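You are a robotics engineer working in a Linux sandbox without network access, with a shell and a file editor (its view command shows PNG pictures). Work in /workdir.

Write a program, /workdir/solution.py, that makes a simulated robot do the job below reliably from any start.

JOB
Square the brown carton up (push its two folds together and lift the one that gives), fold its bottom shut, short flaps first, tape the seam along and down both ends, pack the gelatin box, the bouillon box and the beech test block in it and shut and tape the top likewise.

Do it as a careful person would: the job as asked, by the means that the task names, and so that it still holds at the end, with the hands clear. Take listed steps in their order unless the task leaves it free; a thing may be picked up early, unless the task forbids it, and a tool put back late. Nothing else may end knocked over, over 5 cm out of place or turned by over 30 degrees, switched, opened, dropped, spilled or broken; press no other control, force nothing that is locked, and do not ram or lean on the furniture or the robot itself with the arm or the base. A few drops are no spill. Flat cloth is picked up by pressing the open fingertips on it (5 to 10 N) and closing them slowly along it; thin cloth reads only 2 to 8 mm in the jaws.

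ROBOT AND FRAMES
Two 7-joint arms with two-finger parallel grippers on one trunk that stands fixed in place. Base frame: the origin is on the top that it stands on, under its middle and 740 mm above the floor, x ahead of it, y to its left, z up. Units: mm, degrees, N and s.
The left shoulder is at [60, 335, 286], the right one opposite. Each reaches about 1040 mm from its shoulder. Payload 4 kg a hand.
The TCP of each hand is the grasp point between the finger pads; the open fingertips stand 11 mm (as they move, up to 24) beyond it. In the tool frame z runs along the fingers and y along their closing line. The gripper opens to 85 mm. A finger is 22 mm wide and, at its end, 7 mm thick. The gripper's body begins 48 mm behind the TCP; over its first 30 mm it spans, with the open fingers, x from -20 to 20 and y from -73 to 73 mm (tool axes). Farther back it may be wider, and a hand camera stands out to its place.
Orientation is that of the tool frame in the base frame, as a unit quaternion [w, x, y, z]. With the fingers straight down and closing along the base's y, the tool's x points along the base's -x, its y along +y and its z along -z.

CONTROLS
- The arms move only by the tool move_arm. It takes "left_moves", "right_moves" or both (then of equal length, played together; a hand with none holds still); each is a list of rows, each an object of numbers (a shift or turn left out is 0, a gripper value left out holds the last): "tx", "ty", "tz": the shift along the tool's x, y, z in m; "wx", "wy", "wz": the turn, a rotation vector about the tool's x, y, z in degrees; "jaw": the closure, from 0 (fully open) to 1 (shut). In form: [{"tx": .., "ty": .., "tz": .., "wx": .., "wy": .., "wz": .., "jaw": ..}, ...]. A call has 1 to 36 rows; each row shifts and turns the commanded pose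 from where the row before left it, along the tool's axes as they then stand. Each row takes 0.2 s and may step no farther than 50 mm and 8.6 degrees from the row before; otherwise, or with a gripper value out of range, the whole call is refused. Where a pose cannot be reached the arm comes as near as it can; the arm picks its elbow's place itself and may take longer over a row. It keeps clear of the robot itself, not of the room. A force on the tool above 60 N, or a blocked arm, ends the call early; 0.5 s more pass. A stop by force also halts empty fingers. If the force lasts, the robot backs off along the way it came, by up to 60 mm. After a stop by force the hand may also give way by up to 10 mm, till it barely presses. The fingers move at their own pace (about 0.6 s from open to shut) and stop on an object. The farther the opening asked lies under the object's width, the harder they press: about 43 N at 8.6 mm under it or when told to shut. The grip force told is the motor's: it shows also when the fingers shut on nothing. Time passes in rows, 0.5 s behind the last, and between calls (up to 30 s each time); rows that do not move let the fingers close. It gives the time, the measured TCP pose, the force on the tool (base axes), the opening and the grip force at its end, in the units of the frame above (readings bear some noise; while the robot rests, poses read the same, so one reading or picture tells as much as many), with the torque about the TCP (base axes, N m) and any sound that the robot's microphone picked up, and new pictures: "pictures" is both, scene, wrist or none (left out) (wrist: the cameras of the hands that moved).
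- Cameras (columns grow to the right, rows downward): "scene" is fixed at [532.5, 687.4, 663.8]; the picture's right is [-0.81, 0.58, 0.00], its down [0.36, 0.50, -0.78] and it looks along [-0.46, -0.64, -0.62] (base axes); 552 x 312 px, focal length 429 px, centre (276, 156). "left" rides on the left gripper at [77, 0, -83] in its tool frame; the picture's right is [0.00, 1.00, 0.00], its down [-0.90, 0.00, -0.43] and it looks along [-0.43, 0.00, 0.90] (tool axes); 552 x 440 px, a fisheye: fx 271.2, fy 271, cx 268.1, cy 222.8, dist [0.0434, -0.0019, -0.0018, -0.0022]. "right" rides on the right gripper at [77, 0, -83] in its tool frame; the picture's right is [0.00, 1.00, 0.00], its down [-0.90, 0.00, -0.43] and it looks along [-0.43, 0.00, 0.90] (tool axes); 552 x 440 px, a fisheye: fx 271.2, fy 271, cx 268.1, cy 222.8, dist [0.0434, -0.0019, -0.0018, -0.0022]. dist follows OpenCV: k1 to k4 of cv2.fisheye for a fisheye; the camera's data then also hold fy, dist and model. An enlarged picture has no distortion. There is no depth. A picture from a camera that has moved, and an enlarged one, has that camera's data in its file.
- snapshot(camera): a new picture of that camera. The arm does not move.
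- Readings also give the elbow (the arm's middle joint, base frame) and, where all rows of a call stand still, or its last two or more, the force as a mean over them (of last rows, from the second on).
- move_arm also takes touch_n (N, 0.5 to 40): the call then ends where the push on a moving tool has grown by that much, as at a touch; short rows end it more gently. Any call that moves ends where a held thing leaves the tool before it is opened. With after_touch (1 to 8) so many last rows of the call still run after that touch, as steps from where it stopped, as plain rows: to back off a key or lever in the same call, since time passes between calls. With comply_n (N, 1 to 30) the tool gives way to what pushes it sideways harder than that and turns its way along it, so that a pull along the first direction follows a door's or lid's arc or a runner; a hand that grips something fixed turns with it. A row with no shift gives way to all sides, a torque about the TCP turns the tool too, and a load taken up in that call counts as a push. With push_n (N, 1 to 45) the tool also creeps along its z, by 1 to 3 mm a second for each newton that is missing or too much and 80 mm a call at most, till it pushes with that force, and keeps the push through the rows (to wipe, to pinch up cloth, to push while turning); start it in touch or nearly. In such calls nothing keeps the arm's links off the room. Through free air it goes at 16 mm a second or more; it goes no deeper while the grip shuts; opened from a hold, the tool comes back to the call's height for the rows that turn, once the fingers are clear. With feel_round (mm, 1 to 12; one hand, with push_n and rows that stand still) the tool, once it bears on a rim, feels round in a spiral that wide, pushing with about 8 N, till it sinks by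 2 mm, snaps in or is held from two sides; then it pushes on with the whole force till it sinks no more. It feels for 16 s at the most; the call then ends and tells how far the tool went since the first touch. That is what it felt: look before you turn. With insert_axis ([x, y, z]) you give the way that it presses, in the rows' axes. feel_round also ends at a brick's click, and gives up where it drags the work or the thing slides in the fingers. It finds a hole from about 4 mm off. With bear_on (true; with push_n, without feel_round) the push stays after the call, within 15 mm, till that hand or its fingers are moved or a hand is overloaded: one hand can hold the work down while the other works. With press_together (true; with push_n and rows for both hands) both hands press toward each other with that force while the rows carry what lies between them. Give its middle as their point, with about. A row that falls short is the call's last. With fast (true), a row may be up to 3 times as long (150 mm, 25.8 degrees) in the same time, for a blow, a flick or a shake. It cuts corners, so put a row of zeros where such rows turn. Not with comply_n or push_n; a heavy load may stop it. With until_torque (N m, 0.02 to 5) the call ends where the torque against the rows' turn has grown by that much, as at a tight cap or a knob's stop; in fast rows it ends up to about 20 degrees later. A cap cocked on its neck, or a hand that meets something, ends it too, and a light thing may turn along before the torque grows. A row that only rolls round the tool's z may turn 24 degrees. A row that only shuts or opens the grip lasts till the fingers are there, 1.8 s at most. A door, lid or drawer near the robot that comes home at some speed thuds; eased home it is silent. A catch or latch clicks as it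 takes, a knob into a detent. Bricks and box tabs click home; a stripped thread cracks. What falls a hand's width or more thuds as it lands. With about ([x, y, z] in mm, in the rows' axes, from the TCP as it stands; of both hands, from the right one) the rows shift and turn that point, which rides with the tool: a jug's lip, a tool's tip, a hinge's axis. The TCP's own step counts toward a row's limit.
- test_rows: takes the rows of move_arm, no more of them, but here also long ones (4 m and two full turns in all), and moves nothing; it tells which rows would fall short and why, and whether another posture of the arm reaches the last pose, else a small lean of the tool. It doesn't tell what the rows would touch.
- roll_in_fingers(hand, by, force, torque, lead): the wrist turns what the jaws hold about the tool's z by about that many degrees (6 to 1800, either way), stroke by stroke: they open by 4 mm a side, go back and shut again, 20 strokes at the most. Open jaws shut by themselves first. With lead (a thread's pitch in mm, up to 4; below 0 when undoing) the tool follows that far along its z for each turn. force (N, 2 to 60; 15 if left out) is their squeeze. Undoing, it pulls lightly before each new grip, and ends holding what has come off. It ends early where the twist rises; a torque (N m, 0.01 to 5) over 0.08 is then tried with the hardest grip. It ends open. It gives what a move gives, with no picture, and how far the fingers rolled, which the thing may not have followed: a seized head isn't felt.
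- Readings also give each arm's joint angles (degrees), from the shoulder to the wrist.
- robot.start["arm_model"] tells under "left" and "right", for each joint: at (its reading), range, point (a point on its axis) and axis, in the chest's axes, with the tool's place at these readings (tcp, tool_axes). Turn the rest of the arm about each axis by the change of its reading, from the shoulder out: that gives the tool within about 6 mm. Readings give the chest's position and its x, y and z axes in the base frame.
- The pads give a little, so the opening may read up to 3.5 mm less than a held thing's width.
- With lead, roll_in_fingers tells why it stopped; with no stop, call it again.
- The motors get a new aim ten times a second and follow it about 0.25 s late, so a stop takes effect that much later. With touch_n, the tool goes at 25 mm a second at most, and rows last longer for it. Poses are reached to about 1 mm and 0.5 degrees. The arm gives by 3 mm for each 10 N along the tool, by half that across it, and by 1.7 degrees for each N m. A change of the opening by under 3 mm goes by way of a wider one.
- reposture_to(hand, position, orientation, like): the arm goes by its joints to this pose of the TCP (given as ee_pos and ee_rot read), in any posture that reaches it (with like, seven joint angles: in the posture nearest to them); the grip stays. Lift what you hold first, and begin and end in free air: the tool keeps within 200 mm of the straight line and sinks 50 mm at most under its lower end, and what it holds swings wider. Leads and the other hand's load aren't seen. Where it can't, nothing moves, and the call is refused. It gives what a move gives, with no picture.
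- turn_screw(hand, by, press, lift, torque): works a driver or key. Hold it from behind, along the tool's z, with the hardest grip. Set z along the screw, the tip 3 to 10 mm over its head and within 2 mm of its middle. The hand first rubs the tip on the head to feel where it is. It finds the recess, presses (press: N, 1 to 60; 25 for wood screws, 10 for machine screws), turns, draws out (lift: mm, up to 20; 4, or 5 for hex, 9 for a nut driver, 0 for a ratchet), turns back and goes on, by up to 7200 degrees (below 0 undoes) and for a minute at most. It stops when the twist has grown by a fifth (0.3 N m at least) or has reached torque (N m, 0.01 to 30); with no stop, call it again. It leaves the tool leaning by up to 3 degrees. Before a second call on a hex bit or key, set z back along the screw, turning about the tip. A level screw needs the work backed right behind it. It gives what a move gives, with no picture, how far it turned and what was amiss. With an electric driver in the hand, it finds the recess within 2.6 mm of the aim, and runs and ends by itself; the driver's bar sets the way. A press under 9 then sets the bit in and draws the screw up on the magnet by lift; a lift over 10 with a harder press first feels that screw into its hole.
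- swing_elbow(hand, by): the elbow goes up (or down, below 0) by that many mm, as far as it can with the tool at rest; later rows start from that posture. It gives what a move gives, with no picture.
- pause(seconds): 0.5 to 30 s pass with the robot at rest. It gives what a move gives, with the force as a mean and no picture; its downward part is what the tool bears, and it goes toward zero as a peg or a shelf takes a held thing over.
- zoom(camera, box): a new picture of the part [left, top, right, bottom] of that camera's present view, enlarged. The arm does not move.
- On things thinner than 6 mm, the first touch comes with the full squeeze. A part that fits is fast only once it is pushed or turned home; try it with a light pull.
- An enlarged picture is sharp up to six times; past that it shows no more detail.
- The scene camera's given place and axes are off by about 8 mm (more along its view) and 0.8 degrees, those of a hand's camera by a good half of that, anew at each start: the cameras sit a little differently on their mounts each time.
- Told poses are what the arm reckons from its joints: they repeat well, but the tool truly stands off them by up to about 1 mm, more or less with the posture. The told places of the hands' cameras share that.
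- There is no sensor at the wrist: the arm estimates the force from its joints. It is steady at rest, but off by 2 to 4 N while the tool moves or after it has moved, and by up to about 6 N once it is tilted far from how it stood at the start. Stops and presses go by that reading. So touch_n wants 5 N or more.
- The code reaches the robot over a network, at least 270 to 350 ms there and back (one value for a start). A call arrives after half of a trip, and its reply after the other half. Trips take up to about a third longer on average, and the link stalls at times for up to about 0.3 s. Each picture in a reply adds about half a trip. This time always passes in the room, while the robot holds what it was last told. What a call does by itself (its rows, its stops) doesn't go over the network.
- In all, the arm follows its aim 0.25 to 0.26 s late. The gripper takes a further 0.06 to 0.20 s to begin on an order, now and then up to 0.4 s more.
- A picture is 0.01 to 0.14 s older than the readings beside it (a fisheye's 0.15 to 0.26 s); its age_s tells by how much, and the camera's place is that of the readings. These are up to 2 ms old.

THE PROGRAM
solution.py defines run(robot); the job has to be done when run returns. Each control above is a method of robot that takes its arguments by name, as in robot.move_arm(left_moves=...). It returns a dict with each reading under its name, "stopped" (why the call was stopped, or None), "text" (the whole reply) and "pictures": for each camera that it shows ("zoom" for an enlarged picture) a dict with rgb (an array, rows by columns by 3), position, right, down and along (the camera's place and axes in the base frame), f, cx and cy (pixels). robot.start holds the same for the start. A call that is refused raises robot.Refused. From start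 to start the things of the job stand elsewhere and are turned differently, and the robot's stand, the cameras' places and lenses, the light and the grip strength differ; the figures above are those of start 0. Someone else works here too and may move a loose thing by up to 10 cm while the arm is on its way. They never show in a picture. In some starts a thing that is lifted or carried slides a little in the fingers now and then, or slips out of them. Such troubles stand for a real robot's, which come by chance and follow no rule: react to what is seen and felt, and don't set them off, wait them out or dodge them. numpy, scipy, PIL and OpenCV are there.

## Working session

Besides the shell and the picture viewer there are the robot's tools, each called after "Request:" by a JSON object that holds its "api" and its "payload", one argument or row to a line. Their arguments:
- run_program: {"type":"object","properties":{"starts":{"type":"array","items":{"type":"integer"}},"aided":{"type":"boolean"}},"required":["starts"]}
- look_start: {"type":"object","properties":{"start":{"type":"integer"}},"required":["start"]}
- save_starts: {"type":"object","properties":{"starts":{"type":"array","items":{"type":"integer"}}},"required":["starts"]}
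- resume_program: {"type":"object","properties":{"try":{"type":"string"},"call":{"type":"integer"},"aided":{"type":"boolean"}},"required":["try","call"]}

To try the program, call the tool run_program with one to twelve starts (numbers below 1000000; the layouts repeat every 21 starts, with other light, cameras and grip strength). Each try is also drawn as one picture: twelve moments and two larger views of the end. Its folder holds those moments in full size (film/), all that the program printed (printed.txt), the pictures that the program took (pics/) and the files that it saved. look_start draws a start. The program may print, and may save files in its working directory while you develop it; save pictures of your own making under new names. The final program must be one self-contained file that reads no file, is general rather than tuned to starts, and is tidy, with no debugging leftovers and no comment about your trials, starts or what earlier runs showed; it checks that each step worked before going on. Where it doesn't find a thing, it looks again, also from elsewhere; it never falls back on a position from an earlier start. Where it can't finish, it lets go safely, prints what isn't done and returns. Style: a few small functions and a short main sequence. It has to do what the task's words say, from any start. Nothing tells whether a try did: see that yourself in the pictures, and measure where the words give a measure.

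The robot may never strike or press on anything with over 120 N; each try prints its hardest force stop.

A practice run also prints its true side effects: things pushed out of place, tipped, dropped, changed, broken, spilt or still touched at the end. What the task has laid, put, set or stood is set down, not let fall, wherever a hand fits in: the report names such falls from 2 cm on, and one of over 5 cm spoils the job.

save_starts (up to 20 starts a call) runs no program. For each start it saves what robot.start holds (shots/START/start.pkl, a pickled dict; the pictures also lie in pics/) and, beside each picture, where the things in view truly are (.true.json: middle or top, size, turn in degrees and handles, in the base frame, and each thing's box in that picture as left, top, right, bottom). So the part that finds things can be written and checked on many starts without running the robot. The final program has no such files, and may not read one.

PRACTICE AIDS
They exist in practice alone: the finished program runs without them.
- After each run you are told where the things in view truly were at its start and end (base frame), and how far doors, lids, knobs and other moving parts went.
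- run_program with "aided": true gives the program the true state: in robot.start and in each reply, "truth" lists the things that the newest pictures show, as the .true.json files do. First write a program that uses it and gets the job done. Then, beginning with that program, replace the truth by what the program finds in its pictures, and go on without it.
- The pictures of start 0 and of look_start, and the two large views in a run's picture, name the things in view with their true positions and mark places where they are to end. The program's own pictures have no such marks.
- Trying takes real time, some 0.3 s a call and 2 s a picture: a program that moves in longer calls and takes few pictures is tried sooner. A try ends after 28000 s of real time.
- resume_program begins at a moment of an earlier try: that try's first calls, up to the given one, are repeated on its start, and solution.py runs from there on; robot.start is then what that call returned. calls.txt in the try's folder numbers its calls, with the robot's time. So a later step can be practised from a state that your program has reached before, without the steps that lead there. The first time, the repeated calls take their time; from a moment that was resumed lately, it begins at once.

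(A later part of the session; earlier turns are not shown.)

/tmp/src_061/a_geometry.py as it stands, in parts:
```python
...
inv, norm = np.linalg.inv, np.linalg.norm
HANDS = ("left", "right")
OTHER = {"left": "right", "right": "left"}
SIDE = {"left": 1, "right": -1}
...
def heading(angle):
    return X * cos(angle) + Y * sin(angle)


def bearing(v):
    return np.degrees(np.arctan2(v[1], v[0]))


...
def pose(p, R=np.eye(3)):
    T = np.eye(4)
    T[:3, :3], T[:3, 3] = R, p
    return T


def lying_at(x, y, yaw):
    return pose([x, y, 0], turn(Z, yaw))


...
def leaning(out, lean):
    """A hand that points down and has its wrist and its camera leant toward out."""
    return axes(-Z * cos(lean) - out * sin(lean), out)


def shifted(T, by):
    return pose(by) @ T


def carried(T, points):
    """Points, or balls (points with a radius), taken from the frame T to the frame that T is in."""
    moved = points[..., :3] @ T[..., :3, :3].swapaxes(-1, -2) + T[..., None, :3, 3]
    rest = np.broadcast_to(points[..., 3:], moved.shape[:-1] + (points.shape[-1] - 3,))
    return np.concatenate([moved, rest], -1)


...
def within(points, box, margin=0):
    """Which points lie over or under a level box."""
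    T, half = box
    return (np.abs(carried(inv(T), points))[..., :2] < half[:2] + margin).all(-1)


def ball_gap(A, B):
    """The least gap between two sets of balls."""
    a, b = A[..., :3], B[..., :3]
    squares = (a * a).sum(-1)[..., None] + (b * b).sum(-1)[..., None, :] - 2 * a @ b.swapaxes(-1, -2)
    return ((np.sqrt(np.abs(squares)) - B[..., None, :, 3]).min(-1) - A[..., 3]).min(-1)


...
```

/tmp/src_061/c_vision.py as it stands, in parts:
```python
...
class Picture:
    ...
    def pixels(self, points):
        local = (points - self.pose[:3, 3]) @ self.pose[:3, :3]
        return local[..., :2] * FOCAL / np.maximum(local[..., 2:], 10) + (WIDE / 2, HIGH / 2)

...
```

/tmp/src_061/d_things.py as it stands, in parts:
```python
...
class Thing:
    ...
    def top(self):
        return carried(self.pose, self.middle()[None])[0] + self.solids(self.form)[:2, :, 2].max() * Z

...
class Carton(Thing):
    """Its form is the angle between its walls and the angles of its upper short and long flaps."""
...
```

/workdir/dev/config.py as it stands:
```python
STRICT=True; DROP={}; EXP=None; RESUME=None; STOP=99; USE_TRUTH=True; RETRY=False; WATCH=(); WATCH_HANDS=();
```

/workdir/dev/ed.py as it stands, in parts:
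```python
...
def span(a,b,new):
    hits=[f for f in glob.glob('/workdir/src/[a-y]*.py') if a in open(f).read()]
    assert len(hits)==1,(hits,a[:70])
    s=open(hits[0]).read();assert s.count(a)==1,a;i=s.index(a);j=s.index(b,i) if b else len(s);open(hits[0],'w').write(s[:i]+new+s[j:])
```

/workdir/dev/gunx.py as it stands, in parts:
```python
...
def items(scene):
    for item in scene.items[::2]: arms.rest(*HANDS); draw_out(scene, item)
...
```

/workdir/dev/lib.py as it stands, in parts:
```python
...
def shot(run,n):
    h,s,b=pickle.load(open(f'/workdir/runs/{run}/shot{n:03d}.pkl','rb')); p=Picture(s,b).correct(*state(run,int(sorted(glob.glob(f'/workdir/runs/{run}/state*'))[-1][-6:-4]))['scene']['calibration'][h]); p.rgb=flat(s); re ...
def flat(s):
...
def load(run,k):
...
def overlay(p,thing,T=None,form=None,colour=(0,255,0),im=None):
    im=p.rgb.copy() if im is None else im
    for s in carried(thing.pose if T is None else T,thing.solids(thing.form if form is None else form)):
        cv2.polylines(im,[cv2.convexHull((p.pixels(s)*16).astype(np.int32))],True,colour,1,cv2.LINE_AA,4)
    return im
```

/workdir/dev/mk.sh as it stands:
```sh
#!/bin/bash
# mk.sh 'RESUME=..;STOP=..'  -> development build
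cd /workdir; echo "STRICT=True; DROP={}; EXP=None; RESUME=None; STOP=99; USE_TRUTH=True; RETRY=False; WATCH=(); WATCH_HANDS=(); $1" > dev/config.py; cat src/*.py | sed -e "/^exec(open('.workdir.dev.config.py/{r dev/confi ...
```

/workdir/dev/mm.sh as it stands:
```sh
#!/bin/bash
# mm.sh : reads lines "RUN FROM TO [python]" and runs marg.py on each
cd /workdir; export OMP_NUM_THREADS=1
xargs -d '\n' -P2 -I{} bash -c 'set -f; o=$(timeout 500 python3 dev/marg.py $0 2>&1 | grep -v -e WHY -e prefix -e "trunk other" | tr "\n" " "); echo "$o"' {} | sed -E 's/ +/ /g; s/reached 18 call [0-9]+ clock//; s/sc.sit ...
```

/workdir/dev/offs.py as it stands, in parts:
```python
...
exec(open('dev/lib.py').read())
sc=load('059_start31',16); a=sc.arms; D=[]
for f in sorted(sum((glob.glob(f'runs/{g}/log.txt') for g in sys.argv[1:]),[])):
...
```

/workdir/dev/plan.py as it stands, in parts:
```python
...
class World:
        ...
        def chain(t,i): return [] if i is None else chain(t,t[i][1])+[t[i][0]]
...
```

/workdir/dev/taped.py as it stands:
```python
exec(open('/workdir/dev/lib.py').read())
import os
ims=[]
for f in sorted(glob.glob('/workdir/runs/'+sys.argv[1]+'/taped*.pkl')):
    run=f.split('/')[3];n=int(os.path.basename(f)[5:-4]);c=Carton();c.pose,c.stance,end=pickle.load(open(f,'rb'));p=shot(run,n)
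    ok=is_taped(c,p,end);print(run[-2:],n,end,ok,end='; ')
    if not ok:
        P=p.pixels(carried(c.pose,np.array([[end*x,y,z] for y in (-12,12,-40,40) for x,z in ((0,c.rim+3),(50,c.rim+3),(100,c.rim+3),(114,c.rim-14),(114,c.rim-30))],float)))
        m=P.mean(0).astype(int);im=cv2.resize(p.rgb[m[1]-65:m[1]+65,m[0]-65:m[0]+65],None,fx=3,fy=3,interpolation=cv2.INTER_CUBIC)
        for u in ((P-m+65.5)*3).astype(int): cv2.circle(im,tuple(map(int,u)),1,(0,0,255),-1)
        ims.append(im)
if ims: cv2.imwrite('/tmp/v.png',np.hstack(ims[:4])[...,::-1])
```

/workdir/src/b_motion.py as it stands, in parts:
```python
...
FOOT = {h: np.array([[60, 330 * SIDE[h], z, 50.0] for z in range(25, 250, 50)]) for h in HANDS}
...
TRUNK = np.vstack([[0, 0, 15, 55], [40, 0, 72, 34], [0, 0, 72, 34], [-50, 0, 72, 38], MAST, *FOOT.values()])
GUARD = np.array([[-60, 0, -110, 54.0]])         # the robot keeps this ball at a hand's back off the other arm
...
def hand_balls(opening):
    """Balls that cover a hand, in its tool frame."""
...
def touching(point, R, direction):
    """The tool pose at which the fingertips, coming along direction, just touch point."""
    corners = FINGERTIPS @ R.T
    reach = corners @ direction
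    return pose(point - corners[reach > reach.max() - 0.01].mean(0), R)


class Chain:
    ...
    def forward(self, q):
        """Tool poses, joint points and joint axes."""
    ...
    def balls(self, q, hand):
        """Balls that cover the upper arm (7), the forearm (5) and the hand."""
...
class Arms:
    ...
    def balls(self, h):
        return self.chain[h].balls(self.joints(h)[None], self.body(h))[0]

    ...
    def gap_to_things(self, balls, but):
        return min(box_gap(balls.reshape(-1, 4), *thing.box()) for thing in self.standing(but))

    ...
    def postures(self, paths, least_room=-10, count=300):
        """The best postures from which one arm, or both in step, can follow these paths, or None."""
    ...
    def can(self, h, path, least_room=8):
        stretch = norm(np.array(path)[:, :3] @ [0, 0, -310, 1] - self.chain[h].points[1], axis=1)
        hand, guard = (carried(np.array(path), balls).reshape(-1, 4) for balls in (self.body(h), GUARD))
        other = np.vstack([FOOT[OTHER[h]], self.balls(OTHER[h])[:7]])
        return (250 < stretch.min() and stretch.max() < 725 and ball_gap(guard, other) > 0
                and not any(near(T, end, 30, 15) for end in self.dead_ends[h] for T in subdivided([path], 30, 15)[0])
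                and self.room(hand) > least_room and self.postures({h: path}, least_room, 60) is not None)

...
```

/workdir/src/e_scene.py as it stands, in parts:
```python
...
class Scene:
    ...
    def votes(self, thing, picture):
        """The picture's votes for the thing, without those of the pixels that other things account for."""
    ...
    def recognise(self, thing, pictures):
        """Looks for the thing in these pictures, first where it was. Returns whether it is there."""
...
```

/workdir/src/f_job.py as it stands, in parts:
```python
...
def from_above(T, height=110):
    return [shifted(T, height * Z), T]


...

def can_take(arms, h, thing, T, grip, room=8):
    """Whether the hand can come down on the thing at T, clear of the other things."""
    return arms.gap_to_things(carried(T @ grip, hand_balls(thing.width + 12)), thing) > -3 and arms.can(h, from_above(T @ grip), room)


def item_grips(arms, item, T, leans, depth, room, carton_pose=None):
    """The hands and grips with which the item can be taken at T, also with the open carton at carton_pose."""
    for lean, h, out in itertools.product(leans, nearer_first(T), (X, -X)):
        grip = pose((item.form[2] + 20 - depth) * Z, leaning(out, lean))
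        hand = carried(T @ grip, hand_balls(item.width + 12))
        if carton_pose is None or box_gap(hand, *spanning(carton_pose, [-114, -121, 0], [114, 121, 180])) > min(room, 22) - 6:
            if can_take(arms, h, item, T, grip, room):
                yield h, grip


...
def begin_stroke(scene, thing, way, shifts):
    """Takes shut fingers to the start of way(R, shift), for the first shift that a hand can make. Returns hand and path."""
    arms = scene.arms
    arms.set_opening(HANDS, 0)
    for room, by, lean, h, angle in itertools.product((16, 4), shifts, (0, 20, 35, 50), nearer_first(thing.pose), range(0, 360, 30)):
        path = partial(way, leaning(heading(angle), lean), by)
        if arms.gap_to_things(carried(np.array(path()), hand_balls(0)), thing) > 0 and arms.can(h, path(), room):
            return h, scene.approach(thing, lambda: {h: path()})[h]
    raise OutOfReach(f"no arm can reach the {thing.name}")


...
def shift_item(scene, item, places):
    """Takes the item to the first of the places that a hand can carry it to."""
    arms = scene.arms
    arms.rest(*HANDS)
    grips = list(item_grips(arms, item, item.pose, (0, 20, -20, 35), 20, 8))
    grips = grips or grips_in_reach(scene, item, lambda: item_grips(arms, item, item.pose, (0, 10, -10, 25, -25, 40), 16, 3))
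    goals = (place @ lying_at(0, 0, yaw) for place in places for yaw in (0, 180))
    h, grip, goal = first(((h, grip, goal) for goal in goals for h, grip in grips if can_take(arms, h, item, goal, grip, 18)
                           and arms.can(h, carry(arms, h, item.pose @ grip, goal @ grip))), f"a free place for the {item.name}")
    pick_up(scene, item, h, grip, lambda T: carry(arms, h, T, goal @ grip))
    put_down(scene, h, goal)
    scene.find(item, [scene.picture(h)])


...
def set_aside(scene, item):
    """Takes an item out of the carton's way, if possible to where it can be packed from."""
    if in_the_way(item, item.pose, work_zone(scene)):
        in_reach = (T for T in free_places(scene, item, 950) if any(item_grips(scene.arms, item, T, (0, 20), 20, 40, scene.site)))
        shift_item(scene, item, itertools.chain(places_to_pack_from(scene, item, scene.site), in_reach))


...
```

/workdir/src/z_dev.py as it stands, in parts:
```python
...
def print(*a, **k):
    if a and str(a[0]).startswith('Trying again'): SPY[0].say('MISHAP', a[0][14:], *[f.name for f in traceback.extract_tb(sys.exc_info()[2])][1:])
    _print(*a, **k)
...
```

```bash
cd /workdir && cat > /tmp/t.py <<'E'
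exec(open('/workdir/dev/lib.py').read())
sc=load('061_start59',13); a=sc.arms; it=sc.items[0]; it.pose=lying_at(-61,-68,-45)
for h in HANDS:
    a.reply[h+'_grip_width']=0; T=pose([350,420*SIDE[h],380],leaning(heading(45*SIDE[h]),0)); a.reply[h+'_joint angles']=a.postures({h:[T]})[h]; a.aim[h]=T
def gain(by):
    places = [carried(shifted(it.pose, share * by), it.balls()) for share in (0.3, 0.6, 1)]
    room = sum(min(a.room(balls), a.gap_to_things(balls, it), 80) for balls in places)
    return room - norm(it.top() + by - sc.site[:3, 3]) / 3 + 500 * within(it.top()[None] + by, sc.bench, -50).all()
print(gain(0*Z),[(d,round(gain(70*heading(d)))) for d in range(0,360,30)])
for d in (270,300,330):
 by=70*heading(d)
 for h in HANDS:
  for lean in (20,35,50):
    row=[]
    for ang in range(210,360,15):
        T=touching(it.top()+by/7,leaning(heading(ang),lean),-Z); path=from_above(T)+from_above(shifted(T,by))[::-1]; hand=carried(np.array(path),hand_balls(0)).reshape(-1,4)
        st=norm(np.array(path)[:,:3]@[0,0,-310,1]-a.chain[h].points[1],axis=1)
        g=ball_gap(carried(np.array(path),GUARD).reshape(-1,4),np.vstack([FOOT[OTHER[h]], a.balls(OTHER[h])[:7]]))
        row.append('T' if ball_gap(hand,TRUNK)<5 else 'F' if a.room(hand)<5 else 'c' if a.gap_to_things(hand,it)<0 else 's%d'%st.min() if st.min()<250 else 'S%d'%st.max() if st.max()>725 else 'G' if g<0 else 'OK' if a.can(h,path,16) else 'ok' if a.can(h,path,3) else 'a')
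    print(d,h,lean,*row)
E
python3 /tmp/t.py
```

```text
418.65052017916065 [(0, 356), (30, 311), (60, 301), (90, 324), (120, 378), (150, 413), (180, 363), (210, 335), (240, 344), (270, 387), (300, 447), (330, 418)]
270 left 20 F F F F F F F F a T
270 left 35 F F F F F T T T a T
270 left 50 F F F F F T T T T T
270 right 20 F F F F F F F F s151 T
270 right 35 F F F F F T T T s102 T
270 right 50 F F F F F T T T T T
300 left 20 F F F F ok a a a a T
300 left 35 F F F F T T T T c T
300 left 50 F F F F T T T T c T
300 right 20 F F F F s139 s128 s127 s138 s157 T
300 right 35 F F F F T T T T c T
300 right 50 F F F F T T T T c T
330 left 20 F F F F a a a c T T
330 left 35 F F F F T T T c c T
330 left 50 F F F F T T T c c T
330 right 20 F F F F s147 s142 s149 c T T
330 right 35 F F F F T T T c c T
330 right 50 F F F F T T T c c T
```

```bash
cd /workdir && python3 - <<'E'
import sys; sys.path.insert(0,'dev'); from ed import *
sub('product((16, 4), shifts','product((16, -2), shifts')
span('def can_take','def item_grips','''def can_take(arms, h, thing, T, grip, room=8, gap=-3):
    """Whether the hand can come down on the thing at T, with that much room and that gap to the other things."""
    return arms.gap_to_things(carried(T @ grip, hand_balls(thing.width + 12)), thing) > gap and arms.can(h, from_above(T @ grip), room)


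''')
sub('can_take(arms, h, item, goal, grip, 18)','can_take(arms, h, item, goal, grip, 18, 12)')
E
dev/mk.sh ''; dev/mm.sh <<'E' | cut -c1-400
061_start59 13 14 sc.items[0].pose=lying_at(-61,-68,-45)
061_start41 15 16 sc.items[2].pose=lying_at(388,-20,-175);sc.step=15;dry2.set_aside(sc,sc.items[2]);print(sc.items[2].pose[:2,3])
061_start59 1 18
061_start57 1 18
061_start65 1 18
061_start20 1 18
E
python3 dev/taped.py '061*'
```

```text
start41 sc.items[2].pose=lying_at(388,-20,-175);sc.step=15;dry2.set_aside(sc,sc.items[2]);print(sc.items[2].pose[:2,3]) [400. -96.] reached 16 call 459 clock 1429  [15bee r10 z268 12s] 
start59 sc.items[0].pose=lying_at(-61,-68,-45) reached 14 call 396 clock 1160  13begi.l:r-2T@18 near13hl-gel:-13 
start57  1072  [1gel l0 z140 12s] [2bou l0 z142 15s] [10tap l45 z404 20s] [14bou l0 z259 16s] [17tap l45 z362 21s] near7hl-tap:-1 
start59  1099  2pick.r:j6r8 [3bee l0 z145 12s] [10tap l45 z439 35s] 14pick.r:r-1T@9 [14bou r0 z275 10s] [15bee r0 z289 12s] [17tap l45 z394 33s] near6hr-bee:5 near11cr-bee:-1 
start65  1153  [1gel l20 z140 14s] [2bou l20 z142 12s] 6squa.l:j4r22 10pick.r:j1r30 [10tap r58 z469 52s] [13gel l0 z257 13s] [15bee r20 z261 14s] 16bend.l:j4r40 17pick.r:j1r30 [17tap r58 z420 39s] 
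start20  1091  2pick.r:r6T@9 2put_.r:r6T@9 [10tap l45 z439 36s] 14pick.r:r-1T@9 [14bou r0 z271 11s] [15bee r0 z271 11s] [17tap l45 z383 31s] near6hr-bee:5 near11cr-bee:-1 
20 331 -1 True; 20 335 1 True; 20 545 -1 True; 20 548 1 True; 21 261 -1 True; 21 264 1 True; 21 466 -1 True; 21 471 1 True; 41 297 -1 True; 41 301 1 True; 52 277 -1 True; 52 281 1 True; 52 505 -1 True; 52 508 1 True; 53 237 -1 True; 53 240 1 True; 53 471 -1 True; 53 476 1 True; 54 276 -1 True; 54 280 1 True; 54 527 -1 True; 54 530 1 True; 57 255 -1 True; 57 258 1 True; 57 470 -1 True; 57 476 1 True; 59 302 -1 True; 59 306 1 True; 60 330 -1 True; 60 334 1 True; 60 600 -1 True; 60 603 1 True; 
```

```bash
cd /workdir && grep -E '#(475|530|584) ' runs/061_start41/log.txt; cat > /tmp/t.py <<'E'
exec(open('/workdir/dev/lib.py').read())
sc=load('061_start41',15); a=sc.arms; it=sc.items[2]; a.things=[sc.carton,sc.gun,it]
print(sc.carton.pose[:2,3],sc.carton.form)
for l in open('/workdir/runs/061_start41/log.txt'):
    m=re.search(r'#(475|530|584) .* hop (.).*q=\[(.*?)\]',l)
    if m:
        h='left' if m[2]=='l' else 'right'; T=a.chain[h].forward(np.array(m[3].split(),float)[None])[0][0]; T[2,3]=35
        print(T[:3,0],T[:3,2],a.gap_to_things(carried(T,hand_balls(72)),it))
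for ang in range(0,360,45):
    T=pose([400,-96,35],leaning(heading(ang),0)); print(ang,a.gap_to_things(carried(T,hand_balls(72)),it).round())
E
python3 /tmp/t.py
```

```text
  #475 t=1522 hop r[400 -96 145] q=[  22   22  -29  122 -131  -34  -89] off=0 
  #530 t=1702 hop l[400 -96 145] q=[  48   37  -21   93 -139  -50  -90] off=1 
  #584 t=1874 hop l[400 -96 145] q=[  51   39  -28  101 -112  -56 -120] off=1 
[232. -86.] [ 90.8   0.  -34. ]
[-0.9  0.  -0.3] [ 0.3  0.  -0.9] -74.29185472976275
[-0.9  0.  -0.3] [ 0.3 -0.  -0.9] -76.74923964895731
[-0.8 -0.  -0.6] [ 0.6  0.  -0.8] -90.64814525970733
0 -9.0
45 -4.0
90 -19.0
135 -24.0
180 -47.0
225 -22.0
270 -19.0
315 -3.0
```

```bash
cd /workdir && cat > dev/ends.py <<'E'
"""ends.py GLOB: mosaic of the checking pictures of both seams"""
exec(open('/workdir/dev/lib.py').read())
import os
rows=[]
for d in sorted(glob.glob('/workdir/runs/'+sys.argv[1])):
    run=d.split('/')[3]; ims=[]
    fs=sorted(glob.glob(d+'/taped*.pkl'),key=lambda f:int(os.path.basename(f)[5:-4]))
    if len(fs)<4: continue
    for f in fs[:2]+fs[-2:]:
        n=int(os.path.basename(f)[5:-4]);c=Carton();c.pose,c.stance,end=pickle.load(open(f,'rb'));p=shot(run,n)
        m=p.pixels(carried(c.pose,np.array([[end*50,0,c.rim]],float)))[0].astype(int)
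        ims.append(cv2.resize(p.rgb[m[1]-100:m[1]+100,m[0]-100:m[0]+100],(230,230),interpolation=cv2.INTER_CUBIC))
    im=np.vstack(ims); cv2.putText(im,run[9:],(4,18),0,.6,(255,255,0),2); rows.append(im)
cv2.imwrite('/tmp/ends.png',np.hstack(rows)[...,::-1])
E
python3 dev/ends.py '061*'
```

```text
(no output)
```

View /tmp/ends.png

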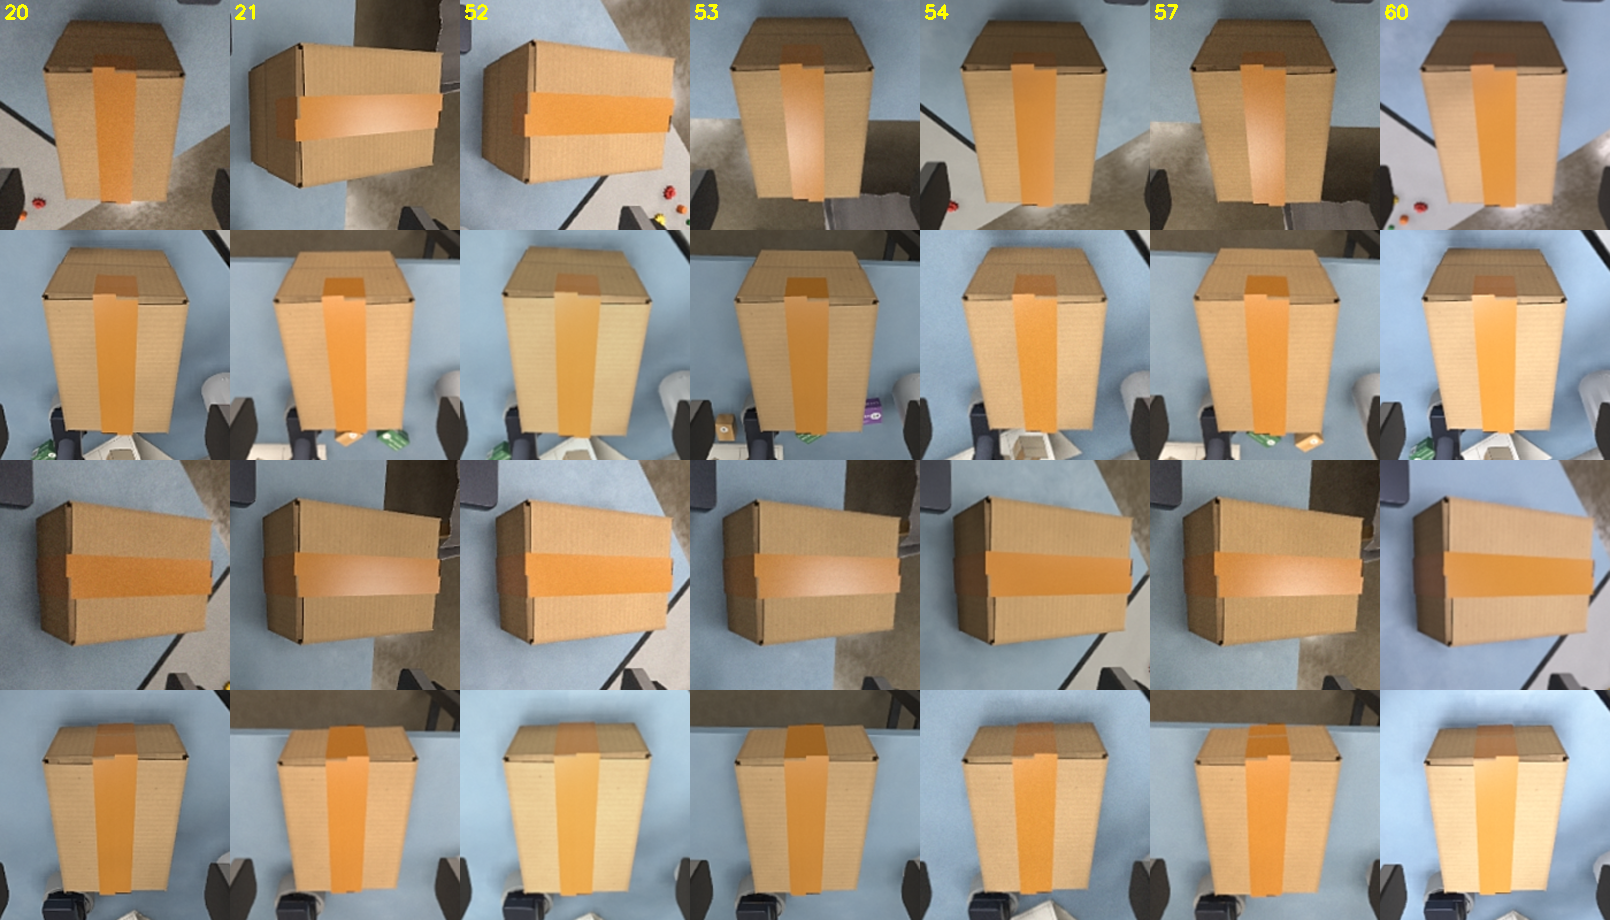

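```bash
cd /workdir && cat > /tmp/t.py <<'E'
exec(open('/workdir/dev/lib.py').read())
import os
# fallen-gun cases: compare with what the run found
for run in ['061_start55','059_start31','059_start38','059_start42','059_start44','059_start45','059_start46','059_start47','059_start48','059_start50'][int(sys.argv[1])::2]:
    L=open(f'/workdir/runs/{run}/log.txt').read(); L=L[L.index('gun left the fingers'):]
    k=int(sorted(glob.glob(f'/workdir/runs/{run}/state*'))[-1][-6:-4]) if glob.glob(f'/workdir/runs/{run}/state*') else None
    if k is None: print(run,'no state'); continue
    sc=load(run,k); g=sc.gun; g.fell=True; seen=set(); out=[]
    for m in re.finditer(r'see tape gun (\[.*?\]) ok=True.* at \[(.*?)\] (\S+) \[(.*?)\]',L):
        if m[1] in seen or len(seen)>1: continue
        seen.add(m[1]); ok=sc.recognise(g,[shot(run,n) for n in eval(m[1])])
        out.append(f'{len(eval(m[1]))}: was {m[2]} {m[3]} [{m[4]}] now {ok} {g.pose[:2,3]} {bearing(g.pose[:3,0]):.0f} {g.form}')
    print(run[-2:],*out,sep=' | ')
E
export OMP_NUM_THREADS=1; (python3 /tmp/t.py 0 & python3 /tmp/t.py 1; wait) | sed 's/  */ /g'; dev/mk.sh "USE_TRUTH=False;RETRY=5"; cp -r src /tmp/src_062
```

```text
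31 | 8: was 53.9 279.1 -68.0 [-1.] now True [-45.9 141.3] -8 [0. 0.] | 8: was 54.9 279.1 -68.2 [-1.] now True [-46.4 141.3] -8 [0. 0.]
42
45 | 4: was 414.2 -193.3 60.0 [1.] now True [ 384.2 -240. ] 65 [-90. -19.] | 1: was 413.2 -149.3 74.0 [-1.] now True [ 384.7 -238.5] 66 [-90. -19.]
47 | 8: was 163.1 65.5 -84.9 [-1.] now True [42.1 66.8] -2 [0. 0.] | 1: was 164.1 73.5 -106.9 [1.] now True [40.1 68.3] -2 [0. 0.]
50
55 | 8: was -237.5 421.3 -82.0 [0. 0.] now True [-236.5 416.3] -82 [0. 0.] | 1: was -234. 400.3 -85.5 [0. 0.] now True [-236. 416.8] -84 [0. 0.]
38
44 | 8: was 212.6 -351.9 34.5 [-1.] now True [ 354. -425.7] 89 [0. 0.] | 8: was 210.6 -351.9 34.5 [-1.] now True [ 354.5 -425.7] 89 [0. 0.]
46 | 8: was -217.4 540.7 -151.1 [1.] now True [-218.8 543.1] -145 [0. 0.] | 1: was -218.4 539.7 -148.4 [1.] now True [-218.3 538.6] -149 [0. 0.]
48 | 8: was 268.2 77. 109.8 [1.] now True [266.5 76.2] 111 [90. -7.] | 1: was 262.2 83. 118.8 [-1.] now True [269.5 75.2] 112 [90. -7.]
```

```bash
cd /workdir && cat > /tmp/t.py <<'E'
exec(open('/workdir/dev/lib.py').read())
import os
if sys.argv[1]=='0':
    exec(open('/tmp/src_061/e_scene.py').read())
ims=[]
for run in ['059_start31','059_start44','059_start47']:
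    L=open(f'/workdir/runs/{run}/log.txt').read(); L=L[L.index('gun left the fingers'):]
    k=int(sorted(glob.glob(f'/workdir/runs/{run}/state*'))[-1][-6:-4])
    sc=load(run,k); g=sc.gun; g.fell=True
    m=re.search(r'see tape gun (\[.*?\]) ok=True.* at \[(.*?)\] (\S+) \[(.*?)\]',L); ps=[shot(run,n) for n in eval(m[1])]
    sc.recognise(sc.carton,ps); ok=sc.recognise(g,ps)
    print(sys.argv[1],run,k,ok,g.pose[:2,3],round(bearing(g.pose[:3,0])),g.form,np.round(sc.quality,2).tolist(),sc.carton.pose[:2,3],sc.carton.form)
    p=max(ps,key=lambda p:(p.votes(['red'])>.9).sum()); ims.append(overlay(p,g)[:,60:700])
cv2.imwrite(f'/tmp/w{sys.argv[1]}.png',np.hstack(ims)[...,::-1])
E
export OMP_NUM_THREADS=1; (python3 /tmp/t.py 0 & python3 /tmp/t.py 1; wait) | sed 's/  */ /g'
```

```text
0 059_start31 17 True [-45.4 140.8] -9 [0. 0.] [0.77, -0.1] [224. -90.] [93.8 90. 86. ]
0 059_start44 10 True [ 354. -425.7] 89 [0. 0.] [0.82, -0.13] [224. 73.5] [87.8 90. 86.5]
0 059_start47 17 True [44.8 64.9] -4 [0. 0.] [0.73, -0.07] [225.5 -88.5] [91.8 90. 81.5]
1 059_start31 17 True [-45.9 141.3] -8 [0. 0.] [0.97, -0.09] [224. -90.] [93.8 90. 86. ]
1 059_start44 10 True [ 354. -425.7] 89 [0. 0.] [0.99, -0.13] [224. 73.5] [87.8 90. 86.5]
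1 059_start47 17 True [42.1 66.8] -2 [0. 0.] [0.97, -0.06] [225.5 -88.5] [91.8 90. 81.5]
```

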